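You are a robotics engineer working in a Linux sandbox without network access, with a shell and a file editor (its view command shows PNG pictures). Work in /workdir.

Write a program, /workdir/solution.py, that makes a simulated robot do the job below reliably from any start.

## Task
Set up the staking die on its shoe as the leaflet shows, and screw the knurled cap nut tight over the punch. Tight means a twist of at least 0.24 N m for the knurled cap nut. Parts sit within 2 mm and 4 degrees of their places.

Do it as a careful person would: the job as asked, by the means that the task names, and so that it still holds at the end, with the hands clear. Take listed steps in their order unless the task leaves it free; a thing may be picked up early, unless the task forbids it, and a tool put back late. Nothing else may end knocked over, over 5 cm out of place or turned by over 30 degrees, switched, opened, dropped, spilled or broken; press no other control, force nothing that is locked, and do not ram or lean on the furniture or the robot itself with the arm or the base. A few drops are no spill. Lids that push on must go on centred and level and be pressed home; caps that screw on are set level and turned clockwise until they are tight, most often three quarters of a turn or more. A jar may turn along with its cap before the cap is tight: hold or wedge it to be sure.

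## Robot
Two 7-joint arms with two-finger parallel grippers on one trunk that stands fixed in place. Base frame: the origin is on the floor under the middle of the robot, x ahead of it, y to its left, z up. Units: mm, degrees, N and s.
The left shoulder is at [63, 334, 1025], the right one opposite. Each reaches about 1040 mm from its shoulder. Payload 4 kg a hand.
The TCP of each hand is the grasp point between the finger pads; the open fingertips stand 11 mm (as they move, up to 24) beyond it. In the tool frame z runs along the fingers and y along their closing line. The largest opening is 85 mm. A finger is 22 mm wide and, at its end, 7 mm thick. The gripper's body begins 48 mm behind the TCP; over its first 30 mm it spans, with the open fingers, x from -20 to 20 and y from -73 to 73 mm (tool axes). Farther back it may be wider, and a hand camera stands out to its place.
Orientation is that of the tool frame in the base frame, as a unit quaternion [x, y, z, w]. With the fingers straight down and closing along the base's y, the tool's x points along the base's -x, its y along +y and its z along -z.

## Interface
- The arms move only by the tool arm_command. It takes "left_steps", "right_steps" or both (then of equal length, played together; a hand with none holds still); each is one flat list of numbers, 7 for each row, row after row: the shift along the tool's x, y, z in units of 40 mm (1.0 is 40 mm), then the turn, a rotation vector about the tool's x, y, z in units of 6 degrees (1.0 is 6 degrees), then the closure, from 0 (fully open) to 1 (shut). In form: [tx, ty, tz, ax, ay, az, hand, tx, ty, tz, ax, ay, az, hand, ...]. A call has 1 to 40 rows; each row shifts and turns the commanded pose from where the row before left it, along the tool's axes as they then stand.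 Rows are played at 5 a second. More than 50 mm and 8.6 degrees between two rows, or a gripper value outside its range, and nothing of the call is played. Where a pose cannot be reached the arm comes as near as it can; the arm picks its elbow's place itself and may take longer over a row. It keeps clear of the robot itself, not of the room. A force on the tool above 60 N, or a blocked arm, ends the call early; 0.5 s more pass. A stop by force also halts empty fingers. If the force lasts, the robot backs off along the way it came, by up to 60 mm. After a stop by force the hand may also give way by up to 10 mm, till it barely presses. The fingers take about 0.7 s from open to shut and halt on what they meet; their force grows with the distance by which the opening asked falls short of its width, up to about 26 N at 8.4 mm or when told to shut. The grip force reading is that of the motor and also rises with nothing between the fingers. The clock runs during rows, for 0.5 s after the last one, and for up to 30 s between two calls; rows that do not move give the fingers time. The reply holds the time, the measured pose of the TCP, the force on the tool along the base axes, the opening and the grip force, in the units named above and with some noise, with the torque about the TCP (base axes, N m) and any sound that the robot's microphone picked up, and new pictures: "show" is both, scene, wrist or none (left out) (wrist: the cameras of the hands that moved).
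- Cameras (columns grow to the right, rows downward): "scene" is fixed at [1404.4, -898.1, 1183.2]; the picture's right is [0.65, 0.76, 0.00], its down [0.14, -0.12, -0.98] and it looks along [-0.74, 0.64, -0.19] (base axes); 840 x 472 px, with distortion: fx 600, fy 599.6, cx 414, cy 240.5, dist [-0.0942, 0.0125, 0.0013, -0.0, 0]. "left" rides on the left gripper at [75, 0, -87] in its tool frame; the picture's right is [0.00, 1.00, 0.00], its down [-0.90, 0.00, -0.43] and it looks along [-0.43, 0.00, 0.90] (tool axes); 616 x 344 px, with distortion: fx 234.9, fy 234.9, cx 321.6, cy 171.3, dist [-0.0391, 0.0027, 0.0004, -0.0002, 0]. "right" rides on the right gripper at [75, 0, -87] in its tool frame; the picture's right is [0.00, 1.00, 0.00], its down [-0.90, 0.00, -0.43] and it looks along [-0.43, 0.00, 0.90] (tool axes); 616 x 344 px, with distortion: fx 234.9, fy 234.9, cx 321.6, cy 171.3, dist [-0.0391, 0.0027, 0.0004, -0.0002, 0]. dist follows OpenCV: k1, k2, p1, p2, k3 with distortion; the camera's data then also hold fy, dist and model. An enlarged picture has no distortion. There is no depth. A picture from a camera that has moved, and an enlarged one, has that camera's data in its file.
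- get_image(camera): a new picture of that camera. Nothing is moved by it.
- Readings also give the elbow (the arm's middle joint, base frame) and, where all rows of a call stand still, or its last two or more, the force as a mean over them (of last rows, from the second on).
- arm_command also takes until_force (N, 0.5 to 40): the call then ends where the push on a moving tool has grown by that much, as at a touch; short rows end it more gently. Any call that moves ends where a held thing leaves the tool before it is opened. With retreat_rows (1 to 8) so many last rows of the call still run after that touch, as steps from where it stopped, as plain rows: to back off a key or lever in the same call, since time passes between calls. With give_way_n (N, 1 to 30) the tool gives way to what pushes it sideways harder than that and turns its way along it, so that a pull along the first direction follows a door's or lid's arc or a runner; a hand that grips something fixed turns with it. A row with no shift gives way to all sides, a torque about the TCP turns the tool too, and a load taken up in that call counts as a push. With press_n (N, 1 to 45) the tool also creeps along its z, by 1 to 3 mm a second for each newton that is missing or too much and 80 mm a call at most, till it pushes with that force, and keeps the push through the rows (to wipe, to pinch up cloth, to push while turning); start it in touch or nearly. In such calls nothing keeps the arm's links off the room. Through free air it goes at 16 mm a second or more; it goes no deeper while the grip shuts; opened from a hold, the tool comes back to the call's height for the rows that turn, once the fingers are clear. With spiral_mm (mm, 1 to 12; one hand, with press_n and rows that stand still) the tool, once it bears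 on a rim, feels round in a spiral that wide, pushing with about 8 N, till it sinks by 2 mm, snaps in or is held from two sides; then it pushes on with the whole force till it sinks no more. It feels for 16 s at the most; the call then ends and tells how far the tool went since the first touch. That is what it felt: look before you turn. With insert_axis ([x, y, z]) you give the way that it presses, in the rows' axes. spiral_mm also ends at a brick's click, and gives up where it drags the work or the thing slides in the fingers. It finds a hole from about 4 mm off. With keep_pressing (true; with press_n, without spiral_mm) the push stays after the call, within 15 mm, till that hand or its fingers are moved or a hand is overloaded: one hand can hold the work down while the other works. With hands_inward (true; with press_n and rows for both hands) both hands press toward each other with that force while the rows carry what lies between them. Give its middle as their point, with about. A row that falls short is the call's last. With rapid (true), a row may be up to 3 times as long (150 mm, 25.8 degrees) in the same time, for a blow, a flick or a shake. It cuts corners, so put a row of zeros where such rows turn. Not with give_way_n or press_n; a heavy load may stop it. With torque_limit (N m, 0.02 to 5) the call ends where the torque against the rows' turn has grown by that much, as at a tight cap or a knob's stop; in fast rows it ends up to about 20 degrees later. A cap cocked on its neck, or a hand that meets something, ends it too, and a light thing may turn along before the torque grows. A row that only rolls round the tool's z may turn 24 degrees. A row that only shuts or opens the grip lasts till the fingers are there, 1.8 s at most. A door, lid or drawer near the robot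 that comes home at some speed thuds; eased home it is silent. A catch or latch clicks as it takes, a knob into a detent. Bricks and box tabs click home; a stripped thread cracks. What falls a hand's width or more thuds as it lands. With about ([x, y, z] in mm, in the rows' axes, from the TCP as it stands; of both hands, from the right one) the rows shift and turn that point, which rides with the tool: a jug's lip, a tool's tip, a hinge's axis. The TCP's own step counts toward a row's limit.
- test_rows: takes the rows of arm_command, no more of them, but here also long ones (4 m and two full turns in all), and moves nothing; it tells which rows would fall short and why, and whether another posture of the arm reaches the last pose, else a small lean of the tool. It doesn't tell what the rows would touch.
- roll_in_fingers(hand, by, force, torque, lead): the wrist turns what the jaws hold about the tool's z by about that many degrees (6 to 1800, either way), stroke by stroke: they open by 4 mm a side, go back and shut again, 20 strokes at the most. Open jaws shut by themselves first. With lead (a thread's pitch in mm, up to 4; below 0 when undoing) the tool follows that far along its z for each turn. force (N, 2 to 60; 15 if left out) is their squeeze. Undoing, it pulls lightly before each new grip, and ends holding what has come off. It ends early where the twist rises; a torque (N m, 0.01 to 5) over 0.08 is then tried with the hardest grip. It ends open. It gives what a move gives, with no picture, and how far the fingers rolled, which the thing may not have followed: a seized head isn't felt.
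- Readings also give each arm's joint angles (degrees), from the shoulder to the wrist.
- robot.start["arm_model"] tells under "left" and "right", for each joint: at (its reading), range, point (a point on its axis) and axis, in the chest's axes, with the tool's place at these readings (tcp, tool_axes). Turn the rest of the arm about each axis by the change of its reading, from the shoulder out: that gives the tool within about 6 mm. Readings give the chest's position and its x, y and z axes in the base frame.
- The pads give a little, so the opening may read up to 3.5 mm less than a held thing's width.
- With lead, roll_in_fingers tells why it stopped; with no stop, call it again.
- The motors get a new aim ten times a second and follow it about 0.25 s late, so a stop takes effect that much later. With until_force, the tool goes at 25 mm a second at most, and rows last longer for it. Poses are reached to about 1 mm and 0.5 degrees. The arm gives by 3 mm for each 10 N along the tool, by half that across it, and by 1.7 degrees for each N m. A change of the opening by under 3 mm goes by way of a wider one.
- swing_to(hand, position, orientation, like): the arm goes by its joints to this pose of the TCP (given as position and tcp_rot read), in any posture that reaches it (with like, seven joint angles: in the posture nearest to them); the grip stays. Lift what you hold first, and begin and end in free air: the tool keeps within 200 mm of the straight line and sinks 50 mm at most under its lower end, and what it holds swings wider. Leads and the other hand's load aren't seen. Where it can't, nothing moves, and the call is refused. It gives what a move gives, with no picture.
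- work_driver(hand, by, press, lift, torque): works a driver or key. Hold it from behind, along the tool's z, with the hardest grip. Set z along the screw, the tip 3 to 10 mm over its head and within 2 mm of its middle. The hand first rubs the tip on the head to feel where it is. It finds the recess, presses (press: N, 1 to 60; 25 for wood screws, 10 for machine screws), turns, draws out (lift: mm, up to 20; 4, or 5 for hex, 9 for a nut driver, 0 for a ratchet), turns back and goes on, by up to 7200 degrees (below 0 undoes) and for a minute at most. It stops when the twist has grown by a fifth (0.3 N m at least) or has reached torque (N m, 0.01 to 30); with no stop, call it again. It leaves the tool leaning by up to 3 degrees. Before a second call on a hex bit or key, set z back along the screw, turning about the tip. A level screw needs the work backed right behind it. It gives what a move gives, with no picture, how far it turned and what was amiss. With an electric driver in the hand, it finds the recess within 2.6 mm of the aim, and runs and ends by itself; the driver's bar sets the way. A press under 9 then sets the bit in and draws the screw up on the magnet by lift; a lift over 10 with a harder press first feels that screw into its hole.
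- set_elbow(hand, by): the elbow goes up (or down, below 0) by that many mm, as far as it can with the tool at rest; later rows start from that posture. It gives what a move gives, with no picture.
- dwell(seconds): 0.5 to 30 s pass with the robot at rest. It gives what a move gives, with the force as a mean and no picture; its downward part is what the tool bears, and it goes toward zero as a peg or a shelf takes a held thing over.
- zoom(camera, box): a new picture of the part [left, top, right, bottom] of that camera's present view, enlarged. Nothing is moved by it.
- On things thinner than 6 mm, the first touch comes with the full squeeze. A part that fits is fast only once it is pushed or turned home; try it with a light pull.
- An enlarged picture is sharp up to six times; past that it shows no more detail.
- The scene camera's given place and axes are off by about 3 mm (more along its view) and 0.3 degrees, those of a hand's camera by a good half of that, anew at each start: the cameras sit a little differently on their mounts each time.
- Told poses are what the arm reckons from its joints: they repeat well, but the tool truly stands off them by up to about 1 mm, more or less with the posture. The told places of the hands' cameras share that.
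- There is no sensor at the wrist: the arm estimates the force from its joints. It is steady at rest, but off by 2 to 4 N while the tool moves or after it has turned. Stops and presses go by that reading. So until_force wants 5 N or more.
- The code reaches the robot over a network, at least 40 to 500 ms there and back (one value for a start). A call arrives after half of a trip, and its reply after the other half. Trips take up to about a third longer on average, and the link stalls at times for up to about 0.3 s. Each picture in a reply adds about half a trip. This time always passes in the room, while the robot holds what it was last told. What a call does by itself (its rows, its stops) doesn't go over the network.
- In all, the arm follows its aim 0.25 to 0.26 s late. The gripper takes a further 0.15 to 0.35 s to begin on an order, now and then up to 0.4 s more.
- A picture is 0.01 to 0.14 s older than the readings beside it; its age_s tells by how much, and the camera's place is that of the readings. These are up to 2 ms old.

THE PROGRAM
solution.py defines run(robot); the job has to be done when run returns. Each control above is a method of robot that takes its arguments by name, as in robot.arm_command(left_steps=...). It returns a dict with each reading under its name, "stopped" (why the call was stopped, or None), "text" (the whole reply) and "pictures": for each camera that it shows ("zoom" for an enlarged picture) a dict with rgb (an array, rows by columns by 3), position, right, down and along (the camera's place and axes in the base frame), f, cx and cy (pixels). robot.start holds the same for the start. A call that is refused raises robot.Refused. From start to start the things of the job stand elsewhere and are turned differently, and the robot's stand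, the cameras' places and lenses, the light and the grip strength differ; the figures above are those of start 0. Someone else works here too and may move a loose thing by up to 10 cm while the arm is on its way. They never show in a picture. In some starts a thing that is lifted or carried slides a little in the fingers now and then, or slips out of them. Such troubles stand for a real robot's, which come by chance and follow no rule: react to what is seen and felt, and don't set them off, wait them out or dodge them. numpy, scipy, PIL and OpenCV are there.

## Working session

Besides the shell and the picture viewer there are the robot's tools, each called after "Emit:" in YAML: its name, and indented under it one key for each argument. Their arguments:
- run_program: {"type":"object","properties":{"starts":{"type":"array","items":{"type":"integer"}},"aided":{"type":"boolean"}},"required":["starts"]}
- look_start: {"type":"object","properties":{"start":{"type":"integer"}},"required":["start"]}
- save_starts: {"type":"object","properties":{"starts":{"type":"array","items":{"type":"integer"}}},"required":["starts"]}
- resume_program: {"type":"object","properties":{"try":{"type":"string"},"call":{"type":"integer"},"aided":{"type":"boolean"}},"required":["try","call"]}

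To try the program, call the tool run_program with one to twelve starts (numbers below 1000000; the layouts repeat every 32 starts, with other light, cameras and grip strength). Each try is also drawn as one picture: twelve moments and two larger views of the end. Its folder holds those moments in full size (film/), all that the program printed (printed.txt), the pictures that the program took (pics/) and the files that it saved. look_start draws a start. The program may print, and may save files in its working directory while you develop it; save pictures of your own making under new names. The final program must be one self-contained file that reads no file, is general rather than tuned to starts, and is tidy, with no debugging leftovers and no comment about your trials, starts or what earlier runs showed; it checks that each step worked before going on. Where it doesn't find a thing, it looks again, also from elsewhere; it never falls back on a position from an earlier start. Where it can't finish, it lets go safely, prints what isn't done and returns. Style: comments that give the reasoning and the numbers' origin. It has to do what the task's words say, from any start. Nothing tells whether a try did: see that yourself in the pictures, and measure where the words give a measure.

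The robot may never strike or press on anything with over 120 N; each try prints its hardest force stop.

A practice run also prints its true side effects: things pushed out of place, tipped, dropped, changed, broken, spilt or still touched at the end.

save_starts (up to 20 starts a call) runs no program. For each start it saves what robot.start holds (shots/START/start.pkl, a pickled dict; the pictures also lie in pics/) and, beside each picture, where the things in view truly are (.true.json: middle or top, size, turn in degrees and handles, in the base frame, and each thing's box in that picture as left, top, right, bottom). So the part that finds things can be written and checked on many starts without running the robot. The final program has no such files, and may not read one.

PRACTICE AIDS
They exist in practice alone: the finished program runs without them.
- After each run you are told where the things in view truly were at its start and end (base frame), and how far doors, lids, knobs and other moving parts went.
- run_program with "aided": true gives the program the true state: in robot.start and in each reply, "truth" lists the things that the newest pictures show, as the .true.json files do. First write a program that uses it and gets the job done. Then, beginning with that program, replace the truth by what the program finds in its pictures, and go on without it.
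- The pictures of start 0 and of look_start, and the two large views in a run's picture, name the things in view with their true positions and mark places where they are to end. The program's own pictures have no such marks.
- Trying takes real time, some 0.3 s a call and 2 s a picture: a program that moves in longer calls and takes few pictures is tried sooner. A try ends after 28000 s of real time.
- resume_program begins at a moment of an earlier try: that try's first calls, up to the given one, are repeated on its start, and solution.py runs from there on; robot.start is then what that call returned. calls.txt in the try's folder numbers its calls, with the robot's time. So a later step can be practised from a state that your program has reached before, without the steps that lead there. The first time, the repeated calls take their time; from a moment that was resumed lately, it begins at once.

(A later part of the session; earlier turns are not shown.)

Emit:
run_program:
  starts: [512,513,514,516,517,518,519,520,521,522,523,524]

```text
start 512: the program ran to its end; ended at 933 s after 490 calls; force stops 0; side effects: none; picture: runs/052_start512/film.png
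truly, at the start (base frame, mm): brass anvil bush middle [549.0, 259.0, 752.0], turned -163.0 degrees; orange nest plate middle [321.0, -37.0, 755.0], turned -13.0 degrees; punch plate middle [333.0, 151.0, 768.0], turned 45.0 degrees; black staking punch middle [613.0, 56.0, 747.0], turned -178.0 degrees; red stop collar middle [533.0, -15.0, 760.0], turned 144.0 degrees; red stop collar middle [449.0, 228.0, 760.0], turned -69.0 degrees; knurled cap nut middle [441.0, 291.0, 752.0], turned 42.0 degrees; leaflet middle [490.0, 457.0, 873.0], turned 2.0 degrees
truly, at the end (base frame, mm): brass anvil bush middle [515.0, 155.0, 760.0], turned -177.0 degrees; orange nest plate middle [515.0, 155.0, 768.0], turned 0.0 degrees; punch plate middle [515.0, 155.0, 814.0], turned 0.0 degrees; black staking punch middle [515.0, 156.0, 807.0], turned -152.0 degrees; red stop collar middle [577.0, 155.0, 780.0], turned 170.0 degrees; red stop collar middle [453.0, 155.0, 780.0], turned -88.0 degrees; knurled cap nut middle [515.0, 155.0, 830.0], turned 10.0 degrees; leaflet middle [490.0, 457.0, 873.0], turned 2.0 degrees
brass anvil bush: it slipped out of the fingers; looking again
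punch plate: it slipped out of the fingers; looking again
Done: the die is set up, and the cap nut is home and stands a twist of 0.44 N m.

start 513: the program ran to its end; ended at 927 s after 438 calls; force stops 0; side effects: none; picture: runs/052_start513/film.png
truly, at the start (base frame, mm): brass anvil bush middle [511.0, -73.0, 752.0], turned 142.0 degrees; orange nest plate middle [342.0, -50.0, 762.0], turned 103.0 degrees; punch plate middle [399.0, 137.0, 764.0], turned 15.0 degrees; black staking punch middle [578.0, -36.0, 747.0], turned -57.0 degrees; red stop collar middle [576.0, 158.0, 760.0], turned 49.0 degrees; red stop collar middle [604.0, -102.0, 760.0], turned -126.0 degrees; knurled cap nut middle [460.0, -129.0, 752.0], turned -11.0 degrees; leaflet middle [549.0, 330.0, 873.0], turned 6.0 degrees
truly, at the end (base frame, mm): brass anvil bush middle [515.0, 55.0, 760.0], turned 158.0 degrees; orange nest plate middle [515.0, 55.0, 768.0], turned -180.0 degrees; punch plate middle [515.0, 55.0, 814.0], turned 0.0 degrees; black staking punch middle [515.0, 55.0, 807.0], turned -170.0 degrees; red stop collar middle [577.0, 55.0, 780.0], turned 29.0 degrees; red stop collar middle [453.0, 55.0, 780.0], turned -82.0 degrees; knurled cap nut middle [515.0, 55.0, 830.0], turned -41.0 degrees
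Done: the die is set up, and the cap nut is home and stands a twist of 0.59 N m.

start 514: the program ran to its end; ended at 889 s after 474 calls; force stops 0; side effects: none; picture: runs/052_start514/film.png
truly, at the start (base frame, mm): brass anvil bush middle [607.0, -132.0, 752.0], turned 133.0 degrees; orange nest plate middle [400.0, -56.0, 757.0], turned 18.0 degrees; punch plate middle [467.0, 82.0, 768.0], turned 49.0 degrees; black staking punch middle [842.0, 25.0, 747.0], turned -20.0 degrees; red stop collar middle [694.0, -33.0, 754.0], turned 91.0 degrees; red stop collar middle [620.0, -80.0, 760.0], turned -167.0 degrees; knurled cap nut middle [508.0, -38.0, 756.0], turned -156.0 degrees; leaflet middle [622.0, 302.0, 873.0], turned 3.0 degrees
truly, at the end (base frame, mm): brass anvil bush middle [615.0, 55.0, 760.0], turned 166.0 degrees; orange nest plate middle [615.0, 55.0, 768.0], turned 0.0 degrees; punch plate middle [615.0, 55.0, 814.0], turned 0.0 degrees; black staking punch middle [615.0, 55.0, 807.0], turned -177.0 degrees; red stop collar middle [553.0, 55.0, 780.0], turned -41.0 degrees; red stop collar middle [677.0, 55.0, 780.0], turned -157.0 degrees; knurled cap nut middle [615.0, 55.0, 830.0], turned 176.0 degrees
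Done: the die is set up, and the cap nut is home and stands a twist of 0.41 N m.

start 516: the program ran to its end; ended at 928 s after 440 calls; force stops 0; side effects: none; picture: runs/052_start516/film.png
truly, at the start (base frame, mm): brass anvil bush middle [680.0, -9.0, 752.0], turned -138.0 degrees; orange nest plate middle [389.0, 57.0, 752.0], turned -78.0 degrees; punch plate middle [532.0, 261.0, 758.0], turned -26.0 degrees; black staking punch middle [566.0, 58.0, 747.0], turned -131.0 degrees; red stop collar middle [655.0, 55.0, 760.0], turned -100.0 degrees; red stop collar middle [857.0, 72.0, 760.0], turned 27.0 degrees; knurled cap nut middle [808.0, -63.0, 758.0], turned 1.0 degrees; leaflet middle [605.0, 436.0, 873.0], turned 2.0 degrees
truly, at the end (base frame, mm): brass anvil bush middle [615.0, 155.0, 760.0], turned -98.0 degrees; orange nest plate middle [615.0, 155.0, 768.0], turned 0.0 degrees; punch plate middle [615.0, 155.0, 814.0], turned 0.0 degrees; black staking punch middle [615.0, 155.0, 807.0], turned -174.0 degrees; red stop collar middle [553.0, 155.0, 780.0], turned -121.0 degrees; red stop collar middle [677.0, 155.0, 780.0], turned -19.0 degrees; knurled cap nut middle [615.0, 155.0, 830.0], turned -2.0 degrees
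Done: the die is set up, and the cap nut is home and stands a twist of 0.41 N m.

start 517: the program ran to its end; ended at 910 s after 439 calls; force stops 0; side effects: none; picture: runs/052_start517/film.png
truly, at the start (base frame, mm): brass anvil bush middle [509.0, -64.0, 752.0], turned 143.0 degrees; orange nest plate middle [617.0, -53.0, 748.0], turned -29.0 degrees; punch plate middle [386.0, 153.0, 760.0], turned -9.0 degrees; black staking punch middle [659.0, 197.0, 747.0], turned 118.0 degrees; red stop collar middle [759.0, 198.0, 760.0], turned 103.0 degrees; red stop collar middle [822.0, 73.0, 760.0], turned -81.0 degrees; knurled cap nut middle [694.0, -164.0, 752.0], turned -48.0 degrees; leaflet middle [550.0, 344.0, 873.0], turned 1.0 degrees
truly, at the end (base frame, mm): brass anvil bush middle [565.0, 55.0, 760.0], turned 166.0 degrees; orange nest plate middle [565.0, 55.0, 768.0], turned 0.0 degrees; punch plate middle [565.0, 55.0, 814.0], turned 0.0 degrees; black staking punch middle [565.0, 55.0, 807.0], turned 58.0 degrees; red stop collar middle [627.0, 55.0, 780.0], turned 65.0 degrees; red stop collar middle [503.0, 55.0, 780.0], turned -28.0 degrees; knurled cap nut middle [565.0, 55.0, 830.0], turned -46.0 degrees
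Done: the die is set up, and the cap nut is home and stands a twist of 0.52 N m.

start 518: the program ran to its end; ended at 824 s after 452 calls; force stops 0; side effects: none; picture: runs/052_start518/film.png
truly, at the start (base frame, mm): brass anvil bush middle [587.0, -12.0, 752.0], turned -92.0 degrees; orange nest plate middle [518.0, -76.0, 748.0], turned 88.0 degrees; punch plate middle [520.0, 164.0, 757.0], turned -160.0 degrees; black staking punch middle [598.0, -93.0, 747.0], turned 79.0 degrees; red stop collar middle [418.0, -19.0, 766.0], turned 78.0 degrees; red stop collar middle [802.0, 13.0, 754.0], turned -90.0 degrees; knurled cap nut middle [791.0, 154.0, 752.0], turned -134.0 degrees; leaflet middle [542.0, 352.0, 873.0], turned -2.0 degrees
truly, at the end (base frame, mm): brass anvil bush middle [565.0, 55.0, 760.0], turned -121.0 degrees; orange nest plate middle [565.0, 55.0, 768.0], turned 180.0 degrees; punch plate middle [565.0, 55.0, 814.0], turned 180.0 degrees; black staking punch middle [565.0, 55.0, 807.0], turned -145.0 degrees; red stop collar middle [627.0, 55.0, 780.0], turned 138.0 degrees; red stop collar middle [503.0, 55.0, 780.0], turned -113.0 degrees; knurled cap nut middle [565.0, 55.0, 830.0], turned -147.0 degrees; leaflet middle [542.0, 352.0, 873.0], turned -2.0 degrees
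Done: the die is set up, and the cap nut is home and stands a twist of 0.51 N m.

start 519: the program ran to its end; ended at 953 s after 443 calls; force stops 0; side effects: none; picture: runs/052_start519/film.png
truly, at the start (base frame, mm): brass anvil bush middle [776.0, -34.0, 753.0], turned 143.0 degrees; orange nest plate middle [380.0, -85.0, 762.0], turned 86.0 degrees; punch plate middle [450.0, 118.0, 762.0], turned -104.0 degrees; black staking punch middle [588.0, -108.0, 747.0], turned 18.0 degrees; red stop collar middle [684.0, -149.0, 760.0], turned -19.0 degrees; red stop collar middle [746.0, 195.0, 760.0], turned -91.0 degrees; knurled cap nut middle [637.0, -38.0, 752.0], turned -143.0 degrees; leaflet middle [582.0, 349.0, 873.0], turned 7.0 degrees
truly, at the end (base frame, mm): brass anvil bush middle [565.0, 55.0, 760.0], turned 112.0 degrees; orange nest plate middle [565.0, 55.0, 768.0], turned -180.0 degrees; punch plate middle [565.0, 55.0, 814.0], turned 180.0 degrees; black staking punch middle [565.0, 55.0, 807.0], turned 170.0 degrees; red stop collar middle [627.0, 55.0, 780.0], turned -2.0 degrees; red stop collar middle [503.0, 55.0, 780.0], turned -152.0 degrees; knurled cap nut middle [565.0, 55.0, 830.0], turned -165.0 degrees
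Done: the die is set up, and the cap nut is home and stands a twist of 0.39 N m.

start 520: the program ran to its end; ended at 971 s after 490 calls; force stops 0; side effects: none; picture: runs/052_start520/film.png
truly, at the start (base frame, mm): brass anvil bush middle [637.0, 66.0, 752.0], turned -162.0 degrees; orange nest plate middle [428.0, -99.0, 748.0], turned 103.0 degrees; punch plate middle [412.0, 91.0, 767.0], turned 94.0 degrees; black staking punch middle [865.0, -136.0, 747.0], turned 103.0 degrees; red stop collar middle [768.0, -153.0, 760.0], turned -84.0 degrees; red stop collar middle [542.0, -180.0, 760.0], turned 165.0 degrees; knurled cap nut middle [692.0, -80.0, 766.0], turned 113.0 degrees; leaflet middle [775.0, 225.0, 873.0], turned -39.0 degrees
truly, at the end (base frame, mm): brass anvil bush middle [580.0, -7.0, 760.0], turned 173.0 degrees; orange nest plate middle [580.0, -8.0, 768.0], turned 135.0 degrees; punch plate middle [580.0, -7.0, 814.0], turned 135.0 degrees; black staking punch middle [580.0, -7.0, 807.0], turned 40.0 degrees; red stop collar middle [536.0, 37.0, 780.0], turned -84.0 degrees; red stop collar middle [624.0, -51.0, 780.0], turned 168.0 degrees; knurled cap nut middle [580.0, -7.0, 830.0], turned 87.0 degrees
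black staking punch: it slipped out of the fingers; looking again
Done: the die is set up, and the cap nut is home and stands a twist of 0.48 N m.

start 521: the program ran to its end; ended at 1025 s after 572 calls; force stops 0; side effects: none; picture: runs/052_start521/film.png
truly, at the start (base frame, mm): brass anvil bush middle [550.0, -15.0, 752.0], turned -27.0 degrees; orange nest plate middle [345.0, -91.0, 755.0], turned 104.0 degrees; punch plate middle [445.0, 17.0, 762.0], turned -93.0 degrees; black staking punch middle [785.0, 115.0, 753.0], turned 67.0 degrees; red stop collar middle [605.0, 206.0, 760.0], turned 127.0 degrees; red stop collar middle [630.0, -59.0, 760.0], turned -175.0 degrees; knurled cap nut middle [775.0, -129.0, 760.0], turned 82.0 degrees; leaflet middle [607.0, 363.0, 873.0], turned 2.0 degrees
truly, at the end (base frame, mm): brass anvil bush middle [565.0, 55.0, 760.0], turned -61.0 degrees; orange nest plate middle [565.0, 55.0, 768.0], turned 180.0 degrees; punch plate middle [565.0, 55.0, 814.0], turned 180.0 degrees; black staking punch middle [565.0, 55.0, 807.0], turned -33.0 degrees; red stop collar middle [503.0, 55.0, 780.0], turned 96.0 degrees; red stop collar middle [627.0, 55.0, 780.0], turned -159.0 degrees; knurled cap nut middle [565.0, 55.0, 830.0], turned 35.0 degrees
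black staking punch: it is not where it was; looking again
black staking punch: it slipped out of the fingers; looking again
Done: the die is set up, and the cap nut is home and stands a twist of 0.39 N m.

start 522: the program ran to its end; ended at 831 s after 433 calls; force stops 0; side effects: none; picture: runs/052_start522/film.png
truly, at the start (base frame, mm): brass anvil bush middle [579.0, 77.0, 752.0], turned -109.0 degrees; orange nest plate middle [472.0, 62.0, 759.0], turned 154.0 degrees; punch plate middle [526.0, 274.0, 758.0], turned 0.0 degrees; black staking punch middle [889.0, 137.0, 747.0], turned -63.0 degrees; red stop collar middle [775.0, 148.0, 774.0], turned -107.0 degrees; red stop collar middle [696.0, -13.0, 760.0], turned 102.0 degrees; knurled cap nut middle [686.0, 69.0, 752.0], turned 33.0 degrees; leaflet middle [605.0, 450.0, 873.0], turned -7.0 degrees
truly, at the end (base frame, mm): brass anvil bush middle [615.0, 155.0, 760.0], turned -109.0 degrees; orange nest plate middle [615.0, 156.0, 768.0], turned -180.0 degrees; punch plate middle [615.0, 155.0, 814.0], turned 0.0 degrees; black staking punch middle [615.0, 155.0, 807.0], turned 120.0 degrees; red stop collar middle [677.0, 155.0, 780.0], turned -96.0 degrees; red stop collar middle [553.0, 155.0, 780.0], turned 111.0 degrees; knurled cap nut middle [615.0, 155.0, 830.0], turned 33.0 degrees
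Done: the die is set up, and the cap nut is home and stands a twist of 0.56 N m.

start 523: the program ran to its end; ended at 851 s after 444 calls; force stops 0; side effects: none; picture: runs/052_start523/film.png
truly, at the start (base frame, mm): brass anvil bush middle [739.0, 71.0, 752.0], turned -17.0 degrees; orange nest plate middle [453.0, -67.0, 748.0], turned -115.0 degrees; punch plate middle [516.0, 171.0, 766.0], turned 175.0 degrees; black staking punch middle [761.0, -152.0, 747.0], turned 54.0 degrees; red stop collar middle [608.0, -201.0, 774.0], turned 66.0 degrees; red stop collar middle [519.0, -171.0, 760.0], turned 102.0 degrees; knurled cap nut middle [658.0, 78.0, 752.0], turned -111.0 degrees; leaflet middle [848.0, 157.0, 873.0], turned -46.0 degrees
truly, at the end (base frame, mm): brass anvil bush middle [580.0, -7.0, 760.0], turned -60.0 degrees; orange nest plate middle [580.0, -7.0, 768.0], turned -45.0 degrees; punch plate middle [580.0, -7.0, 814.0], turned 135.0 degrees; black staking punch middle [580.0, -7.0, 807.0], turned 178.0 degrees; red stop collar middle [536.0, 37.0, 780.0], turned 71.0 degrees; red stop collar middle [624.0, -51.0, 780.0], turned 124.0 degrees; knurled cap nut middle [580.0, -7.0, 830.0], turned -141.0 degrees
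Done: the die is set up, and the cap nut is home and stands a twist of 0.35 N m.

start 524: the program ran to its end; ended at 915 s after 501 calls; force stops 0; side effects: none; picture: runs/052_start524/film.png
truly, at the start (base frame, mm): brass anvil bush middle [642.0, -4.0, 752.0], turned 63.0 degrees; orange nest plate middle [517.0, 204.0, 748.0], turned -33.0 degrees; punch plate middle [400.0, 125.0, 768.0], turned 90.0 degrees; black staking punch middle [624.0, 223.0, 747.0], turned 95.0 degrees; red stop collar middle [713.0, 34.0, 774.0], turned -61.0 degrees; red stop collar middle [478.0, -102.0, 760.0], turned 86.0 degrees; knurled cap nut middle [572.0, 10.0, 752.0], turned 76.0 degrees; leaflet middle [630.0, 389.0, 873.0], turned -5.0 degrees
truly, at the end (base frame, mm): brass anvil bush middle [565.0, 106.0, 760.0], turned 95.0 degrees; orange nest plate middle [565.0, 105.0, 768.0], turned 0.0 degrees; punch plate middle [565.0, 105.0, 814.0], turned 0.0 degrees; black staking punch middle [565.0, 105.0, 807.0], turned 149.0 degrees; red stop collar middle [627.0, 106.0, 780.0], turned -106.0 degrees; red stop collar middle [503.0, 105.0, 780.0], turned 113.0 degrees; knurled cap nut middle [565.0, 105.0, 830.0], turned 65.0 degrees
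brass anvil bush: it is not where it was; looking again
red stop collar: it slipped out of the fingers; looking again
Done: the die is set up, and the cap nut is home and stands a twist of 0.42 N m.
```

View /workdir/runs/052_start521/film.png

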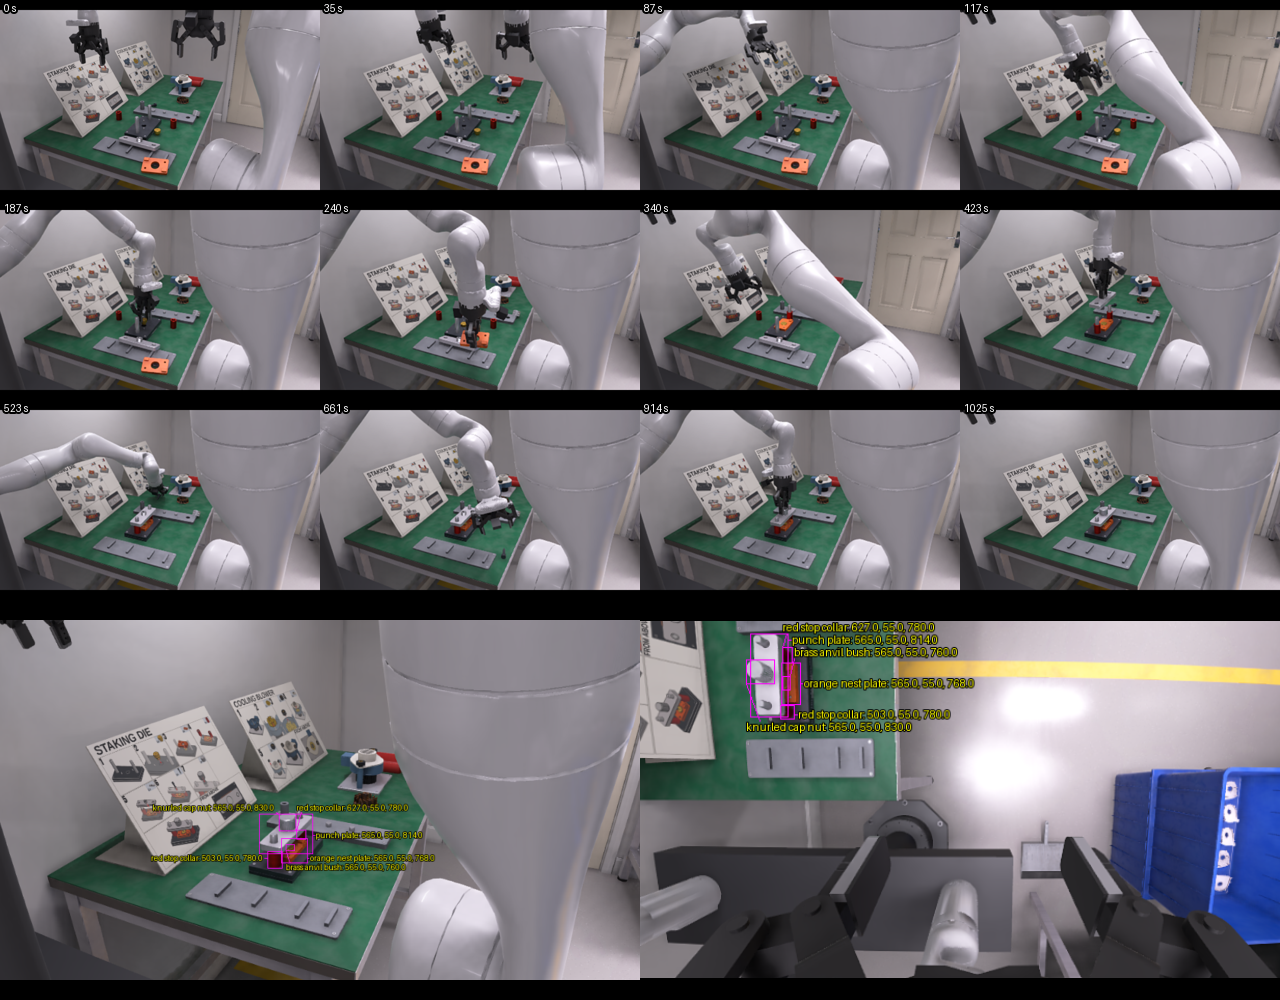

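Emit:
run_program:
  starts: [525,526,527,528,529,530,531,532,533,534,535,536]

```text
start 525: the program ran to its end; ended at 1014 s after 548 calls; force stops 0; side effects: none; picture: runs/053_start525/film.png
truly, at the start (base frame, mm): brass anvil bush middle [547.0, 303.0, 752.0], turned -46.0 degrees; orange nest plate middle [567.0, -35.0, 748.0], turned -162.0 degrees; punch plate middle [351.0, 226.0, 767.0], turned -107.0 degrees; black staking punch middle [448.0, 273.0, 747.0], turned -44.0 degrees; red stop collar middle [548.0, 222.0, 760.0], turned -62.0 degrees; red stop collar middle [643.0, 292.0, 760.0], turned 102.0 degrees; knurled cap nut middle [583.0, 42.0, 752.0], turned 98.0 degrees; leaflet middle [532.0, 459.0, 873.0], turned -2.0 degrees
truly, at the end (base frame, mm): brass anvil bush middle [515.0, 155.0, 760.0], turned -48.0 degrees; orange nest plate middle [515.0, 155.0, 768.0], turned 180.0 degrees; punch plate middle [515.0, 155.0, 814.0], turned 180.0 degrees; black staking punch middle [515.0, 155.0, 807.0], turned 150.0 degrees; red stop collar middle [453.0, 155.0, 780.0], turned -68.0 degrees; red stop collar middle [577.0, 155.0, 780.0], turned 74.0 degrees; knurled cap nut middle [515.0, 155.0, 830.0], turned 90.0 degrees; leaflet middle [532.0, 459.0, 873.0], turned -2.0 degrees
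brass anvil bush: it slipped out of the fingers; looking again
black staking punch: it slipped out of the fingers; looking again
knurled cap nut: it slipped out of the fingers; looking again
knurled cap nut: it slipped out of the fingers; looking again
Done: the die is set up, and the cap nut is home and stands a twist of 0.38 N m.

start 526: the program ran to its end; ended at 1095 s after 561 calls; force stops 0; side effects: none; picture: runs/053_start526/film.png
truly, at the start (base frame, mm): brass anvil bush middle [671.0, 189.0, 752.0], turned 126.0 degrees; orange nest plate middle [496.0, -105.0, 758.0], turned 163.0 degrees; punch plate middle [500.0, 152.0, 763.0], turned 13.0 degrees; black staking punch middle [710.0, -95.0, 753.0], turned -98.0 degrees; red stop collar middle [462.0, 69.0, 766.0], turned -174.0 degrees; red stop collar middle [635.0, -108.0, 760.0], turned -108.0 degrees; knurled cap nut middle [752.0, 194.0, 752.0], turned 158.0 degrees; leaflet middle [667.0, 337.0, 873.0], turned -1.0 degrees
truly, at the end (base frame, mm): brass anvil bush middle [615.0, 55.0, 760.0], turned 127.0 degrees; orange nest plate middle [615.0, 55.0, 768.0], turned 180.0 degrees; punch plate middle [615.0, 55.0, 814.0], turned 0.0 degrees; black staking punch middle [615.0, 55.0, 807.0], turned 174.0 degrees; red stop collar middle [677.0, 55.0, 780.0], turned 136.0 degrees; red stop collar middle [553.0, 55.0, 780.0], turned -66.0 degrees; knurled cap nut middle [615.0, 55.0, 830.0], turned 106.0 degrees
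red stop collar: it slipped out of the fingers; looking again
black staking punch: it is not where it was; looking again
Done: the die is set up, and the cap nut is home and stands a twist of 0.46 N m.

start 527: the program ran to its end; ended at 981 s after 441 calls; force stops 0; side effects: none; picture: runs/053_start527/film.png
truly, at the start (base frame, mm): brass anvil bush middle [668.0, -215.0, 753.0], turned -126.0 degrees; orange nest plate middle [556.0, -243.0, 762.0], turned -108.0 degrees; punch plate middle [613.0, 146.0, 758.0], turned -46.0 degrees; black staking punch middle [472.0, -59.0, 747.0], turned -4.0 degrees; red stop collar middle [539.0, -122.0, 760.0], turned 55.0 degrees; red stop collar middle [597.0, -137.0, 760.0], turned -77.0 degrees; knurled cap nut middle [659.0, -109.0, 766.0], turned 125.0 degrees; scorched impeller middle [787.0, -313.0, 756.0], turned -45.0 degrees; black thumb nut middle [882.0, -345.0, 825.0], turned -45.0 degrees; leaflet middle [792.0, 172.0, 873.0], turned -46.0 degrees
truly, at the end (base frame, mm): brass anvil bush middle [580.0, -7.0, 760.0], turned -88.0 degrees; orange nest plate middle [580.0, -7.0, 768.0], turned -45.0 degrees; punch plate middle [580.0, -7.0, 814.0], turned -45.0 degrees; black staking punch middle [580.0, -7.0, 807.0], turned 123.0 degrees; red stop collar middle [624.0, -51.0, 780.0], turned 82.0 degrees; red stop collar middle [536.0, 37.0, 780.0], turned -72.0 degrees; knurled cap nut middle [580.0, -7.0, 830.0], turned 120.0 degrees
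Done: the die is set up, and the cap nut is home and stands a twist of 0.40 N m.

start 528: the program ran to its end; ended at 918 s after 443 calls; force stops 0; side effects: none; picture: runs/053_start528/film.png
truly, at the start (base frame, mm): brass anvil bush middle [727.0, -7.0, 752.0], turned 33.0 degrees; orange nest plate middle [465.0, 14.0, 748.0], turned -162.0 degrees; punch plate middle [348.0, 191.0, 765.0], turned 111.0 degrees; black staking punch middle [618.0, 172.0, 754.0], turned -93.0 degrees; red stop collar middle [560.0, -60.0, 760.0], turned 73.0 degrees; red stop collar middle [605.0, -16.0, 754.0], turned -90.0 degrees; knurled cap nut middle [438.0, 240.0, 752.0], turned -140.0 degrees; leaflet middle [502.0, 417.0, 873.0], turned 3.0 degrees
truly, at the end (base frame, mm): brass anvil bush middle [515.0, 105.0, 760.0], turned 32.0 degrees; orange nest plate middle [515.0, 105.0, 768.0], turned 180.0 degrees; punch plate middle [515.0, 105.0, 814.0], turned 180.0 degrees; black staking punch middle [514.0, 105.0, 807.0], turned -20.0 degrees; red stop collar middle [577.0, 105.0, 780.0], turned 73.0 degrees; red stop collar middle [453.0, 105.0, 780.0], turned -47.0 degrees; knurled cap nut middle [515.0, 105.0, 830.0], turned -178.0 degrees; leaflet middle [502.0, 417.0, 873.0], turned 3.0 degrees
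Done: the die is set up, and the cap nut is home and stands a twist of 0.49 N m.

start 529: the program ran to its end; ended at 944 s after 494 calls; force stops 0; side effects: none; picture: runs/053_start529/film.png
truly, at the start (base frame, mm): brass anvil bush middle [449.0, -82.0, 752.0], turned -111.0 degrees; orange nest plate middle [576.0, -51.0, 748.0], turned 178.0 degrees; punch plate middle [409.0, -5.0, 764.0], turned -179.0 degrees; black staking punch middle [619.0, 95.0, 747.0], turned 3.0 degrees; red stop collar middle [756.0, -2.0, 760.0], turned -167.0 degrees; red stop collar middle [548.0, 195.0, 760.0], turned -40.0 degrees; knurled cap nut middle [688.0, -104.0, 759.0], turned 87.0 degrees; leaflet middle [569.0, 371.0, 873.0], turned 12.0 degrees
truly, at the end (base frame, mm): brass anvil bush middle [515.0, 105.0, 760.0], turned -77.0 degrees; orange nest plate middle [515.0, 105.0, 768.0], turned 180.0 degrees; punch plate middle [515.0, 105.0, 814.0], turned 180.0 degrees; black staking punch middle [515.0, 105.0, 807.0], turned -158.0 degrees; red stop collar middle [577.0, 105.0, 780.0], turned -164.0 degrees; red stop collar middle [453.0, 105.0, 780.0], turned -66.0 degrees; knurled cap nut middle [515.0, 105.0, 830.0], turned 130.0 degrees
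black staking punch: it was hemmed in and has been pushed aside; looking again
Done: the die is set up, and the cap nut is home and stands a twist of 0.39 N m.

start 530: the program ran to its end; ended at 980 s after 454 calls; force stops 0; side effects: none; picture: runs/053_start530/film.png
truly, at the start (base frame, mm): brass anvil bush middle [500.0, -137.0, 752.0], turned -95.0 degrees; orange nest plate middle [545.0, -55.0, 748.0], turned -118.0 degrees; punch plate middle [405.0, 158.0, 763.0], turned -33.0 degrees; black staking punch middle [649.0, -84.0, 747.0], turned -160.0 degrees; red stop collar middle [648.0, -18.0, 760.0], turned -132.0 degrees; red stop collar middle [794.0, 175.0, 760.0], turned -75.0 degrees; knurled cap nut middle [750.0, -33.0, 766.0], turned 0.0 degrees; leaflet middle [591.0, 348.0, 873.0], turned -4.0 degrees
truly, at the end (base frame, mm): brass anvil bush middle [565.0, 55.0, 760.0], turned -54.0 degrees; orange nest plate middle [565.0, 55.0, 768.0], turned 180.0 degrees; punch plate middle [565.0, 55.0, 814.0], turned 0.0 degrees; black staking punch middle [565.0, 55.0, 807.0], turned -168.0 degrees; red stop collar middle [627.0, 55.0, 780.0], turned -144.0 degrees; red stop collar middle [503.0, 55.0, 780.0], turned -53.0 degrees; knurled cap nut middle [565.0, 55.0, 830.0], turned 3.0 degrees
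Done: the die is set up, and the cap nut is home and stands a twist of 0.34 N m.

start 531: the program ran to its end; ended at 960 s after 523 calls; force stops 0; side effects: none; picture: runs/053_start531/film.png
truly, at the start (base frame, mm): brass anvil bush middle [768.0, -3.0, 752.0], turned 37.0 degrees; orange nest plate middle [373.0, 154.0, 759.0], turned -117.0 degrees; punch plate middle [525.0, -82.0, 754.0], turned -165.0 degrees; black staking punch middle [425.0, 24.0, 747.0], turned -140.0 degrees; red stop collar middle [474.0, 171.0, 760.0], turned -129.0 degrees; red stop collar middle [539.0, 248.0, 760.0], turned 116.0 degrees; knurled cap nut middle [594.0, 3.0, 752.0], turned 0.0 degrees; leaflet middle [569.0, 414.0, 873.0], turned 4.0 degrees
truly, at the end (base frame, mm): brass anvil bush middle [515.0, 105.0, 760.0], turned 133.0 degrees; orange nest plate middle [515.0, 105.0, 768.0], turned 180.0 degrees; punch plate middle [515.0, 105.0, 814.0], turned 180.0 degrees; black staking punch middle [514.0, 105.0, 807.0], turned 167.0 degrees; red stop collar middle [453.0, 105.0, 780.0], turned -149.0 degrees; red stop collar middle [577.0, 105.0, 780.0], turned 115.0 degrees; knurled cap nut middle [515.0, 105.0, 830.0], turned -22.0 degrees
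brass anvil bush: it slipped out of the fingers; looking again
Done: the die is set up, and the cap nut is home and stands a twist of 0.70 N m.

start 532: the program ran to its end; ended at 867 s after 484 calls; force stops 0; side effects: none; picture: runs/053_start532/film.png
truly, at the start (base frame, mm): brass anvil bush middle [636.0, 225.0, 752.0], turned -113.0 degrees; orange nest plate middle [509.0, -118.0, 748.0], turned -97.0 degrees; punch plate middle [337.0, 38.0, 758.0], turned -109.0 degrees; black staking punch middle [597.0, -131.0, 747.0], turned 104.0 degrees; red stop collar middle [722.0, 198.0, 760.0], turned 160.0 degrees; red stop collar middle [587.0, -76.0, 760.0], turned -138.0 degrees; knurled cap nut middle [825.0, 150.0, 752.0], turned 171.0 degrees; leaflet middle [652.0, 361.0, 873.0], turned -1.0 degrees
truly, at the end (base frame, mm): brass anvil bush middle [565.0, 55.0, 760.0], turned -110.0 degrees; orange nest plate middle [565.0, 55.0, 768.0], turned 0.0 degrees; punch plate middle [565.0, 55.0, 814.0], turned 0.0 degrees; black staking punch middle [565.0, 55.0, 807.0], turned 72.0 degrees; red stop collar middle [503.0, 55.0, 780.0], turned 88.0 degrees; red stop collar middle [627.0, 55.0, 780.0], turned -123.0 degrees; knurled cap nut middle [565.0, 55.0, 830.0], turned 88.0 degrees
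brass anvil bush: the fingers did not get hold of it; looking again
Done: the die is set up, and the cap nut is home and stands a twist of 0.43 N m.

start 533: the program ran to its end; ended at 1073 s after 551 calls; force stops 0; side effects: none; picture: runs/053_start533/film.png
truly, at the start (base frame, mm): brass anvil bush middle [651.0, -93.0, 753.0], turned 36.0 degrees; orange nest plate middle [364.0, -42.0, 758.0], turned -66.0 degrees; punch plate middle [513.0, 128.0, 767.0], turned -19.0 degrees; black staking punch middle [678.0, -291.0, 747.0], turned -55.0 degrees; red stop collar middle [407.0, -150.0, 760.0], turned 48.0 degrees; red stop collar middle [498.0, -129.0, 760.0], turned 133.0 degrees; knurled cap nut middle [531.0, -184.0, 758.0], turned 48.0 degrees; leaflet middle [832.0, 158.0, 873.0], turned -53.0 degrees
truly, at the end (base frame, mm): brass anvil bush middle [580.0, -7.0, 760.0], turned 43.0 degrees; orange nest plate middle [580.0, -7.0, 768.0], turned -45.0 degrees; punch plate middle [580.0, -7.0, 814.0], turned -45.0 degrees; black staking punch middle [580.0, -7.0, 807.0], turned -179.0 degrees; red stop collar middle [624.0, -51.0, 780.0], turned 78.0 degrees; red stop collar middle [536.0, 37.0, 780.0], turned 147.0 degrees; knurled cap nut middle [580.0, -7.0, 830.0], turned 25.0 degrees
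orange nest plate: it slipped out of the fingers; looking again
red stop collar: it slipped out of the fingers; looking again
red stop collar: it is not where it was; looking again
knurled cap nut: it slipped out of the fingers; looking again
Done: the die is set up, and the cap nut is home and stands a twist of 0.51 N m.

start 534: the program ran to its end; ended at 857 s after 468 calls; force stops 0; side effects: none; picture: runs/053_start534/film.png
truly, at the start (base frame, mm): brass anvil bush middle [531.0, 17.0, 752.0], turned -30.0 degrees; orange nest plate middle [355.0, -81.0, 756.0], turned 180.0 degrees; punch plate middle [422.0, 141.0, 767.0], turned 38.0 degrees; black staking punch middle [630.0, -82.0, 747.0], turned 65.0 degrees; red stop collar middle [616.0, 6.0, 760.0], turned 93.0 degrees; red stop collar middle [540.0, 237.0, 760.0], turned -88.0 degrees; knurled cap nut middle [822.0, 159.0, 752.0], turned -12.0 degrees; leaflet middle [614.0, 408.0, 873.0], turned 5.0 degrees
truly, at the end (base frame, mm): brass anvil bush middle [565.0, 105.0, 760.0], turned -23.0 degrees; orange nest plate middle [565.0, 105.0, 768.0], turned -180.0 degrees; punch plate middle [565.0, 105.0, 814.0], turned 0.0 degrees; black staking punch middle [565.0, 105.0, 807.0], turned 176.0 degrees; red stop collar middle [627.0, 105.0, 780.0], turned 113.0 degrees; red stop collar middle [503.0, 105.0, 780.0], turned -99.0 degrees; knurled cap nut middle [565.0, 105.0, 830.0], turned -4.0 degrees
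orange nest plate: it was hemmed in and has been pushed aside; looking again
Done: the die is set up, and the cap nut is home and stands a twist of 0.34 N m.

start 535: the program ran to its end; ended at 790 s after 435 calls; force stops 0; side effects: none; picture: runs/053_start535/film.png
truly, at the start (base frame, mm): brass anvil bush middle [441.0, -93.0, 752.0], turned -12.0 degrees; orange nest plate middle [286.0, -111.0, 752.0], turned -86.0 degrees; punch plate middle [464.0, 175.0, 757.0], turned 18.0 degrees; black staking punch middle [765.0, 82.0, 747.0], turned -91.0 degrees; red stop collar middle [571.0, -109.0, 760.0], turned 92.0 degrees; red stop collar middle [395.0, -171.0, 760.0], turned -90.0 degrees; knurled cap nut middle [655.0, -14.0, 766.0], turned -65.0 degrees; leaflet middle [520.0, 348.0, 873.0], turned -2.0 degrees
truly, at the end (base frame, mm): brass anvil bush middle [515.0, 55.0, 760.0], turned 15.0 degrees; orange nest plate middle [515.0, 55.0, 768.0], turned 0.0 degrees; punch plate middle [515.0, 55.0, 814.0], turned 0.0 degrees; black staking punch middle [515.0, 55.0, 807.0], turned 132.0 degrees; red stop collar middle [453.0, 55.0, 780.0], turned 127.0 degrees; red stop collar middle [577.0, 55.0, 780.0], turned -45.0 degrees; knurled cap nut middle [515.0, 55.0, 830.0], turned -64.0 degrees; leaflet middle [520.0, 348.0, 873.0], turned -2.0 degrees
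Done: the die is set up, and the cap nut is home and stands a twist of 0.55 N m.

start 536: the program ran to its end; ended at 831 s after 444 calls; force stops 0; side effects: none; picture: runs/053_start536/film.png
truly, at the start (base frame, mm): brass anvil bush middle [741.0, 12.0, 752.0], turned 118.0 degrees; orange nest plate middle [568.0, -71.0, 748.0], turned 124.0 degrees; punch plate middle [332.0, 106.0, 766.0], turned 132.0 degrees; black staking punch middle [681.0, -113.0, 747.0], turned -77.0 degrees; red stop collar middle [454.0, -4.0, 760.0], turned -71.0 degrees; red stop collar middle [745.0, 152.0, 754.0], turned 89.0 degrees; knurled cap nut middle [748.0, -88.0, 752.0], turned -108.0 degrees; leaflet middle [596.0, 349.0, 873.0], turned 3.0 degrees
truly, at the end (base frame, mm): brass anvil bush middle [515.0, 106.0, 760.0], turned -178.0 degrees; orange nest plate middle [515.0, 105.0, 768.0], turned -180.0 degrees; punch plate middle [515.0, 105.0, 814.0], turned 180.0 degrees; black staking punch middle [515.0, 105.0, 807.0], turned -162.0 degrees; red stop collar middle [453.0, 105.0, 780.0], turned -68.0 degrees; red stop collar middle [577.0, 105.0, 780.0], turned -36.0 degrees; knurled cap nut middle [515.0, 105.0, 830.0], turned -134.0 degrees
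Done: the die is set up, and the cap nut is home and stands a twist of 0.51 N m.
```

```bash
cd /workdir && cmp solution.py final_v3.py && echo same; cat runs/05[23]_start*/printed.txt | sed -E 's/^[^:]*: //; s/[0-9]\.[0-9]+/X/' | sort | uniq -c; grep -l slipped runs/05[23]_start*/printed.txt | wc -l; grep -ho "twist of [0-9.]*" runs/05[23]_start*/printed.txt | sort | sed -n '1p;$p'; grep -niE "start [0-9]|trial|earlier run|debug" solution.py
```

```text
same
      4 it is not where it was; looking again
     14 it slipped out of the fingers; looking again
      2 it was hemmed in and has been pushed aside; looking again
     24 the die is set up, and the cap nut is home and stands a twist of X N m.
      1 the fingers did not get hold of it; looking again
8
twist of 0.34
twist of 0.70
```

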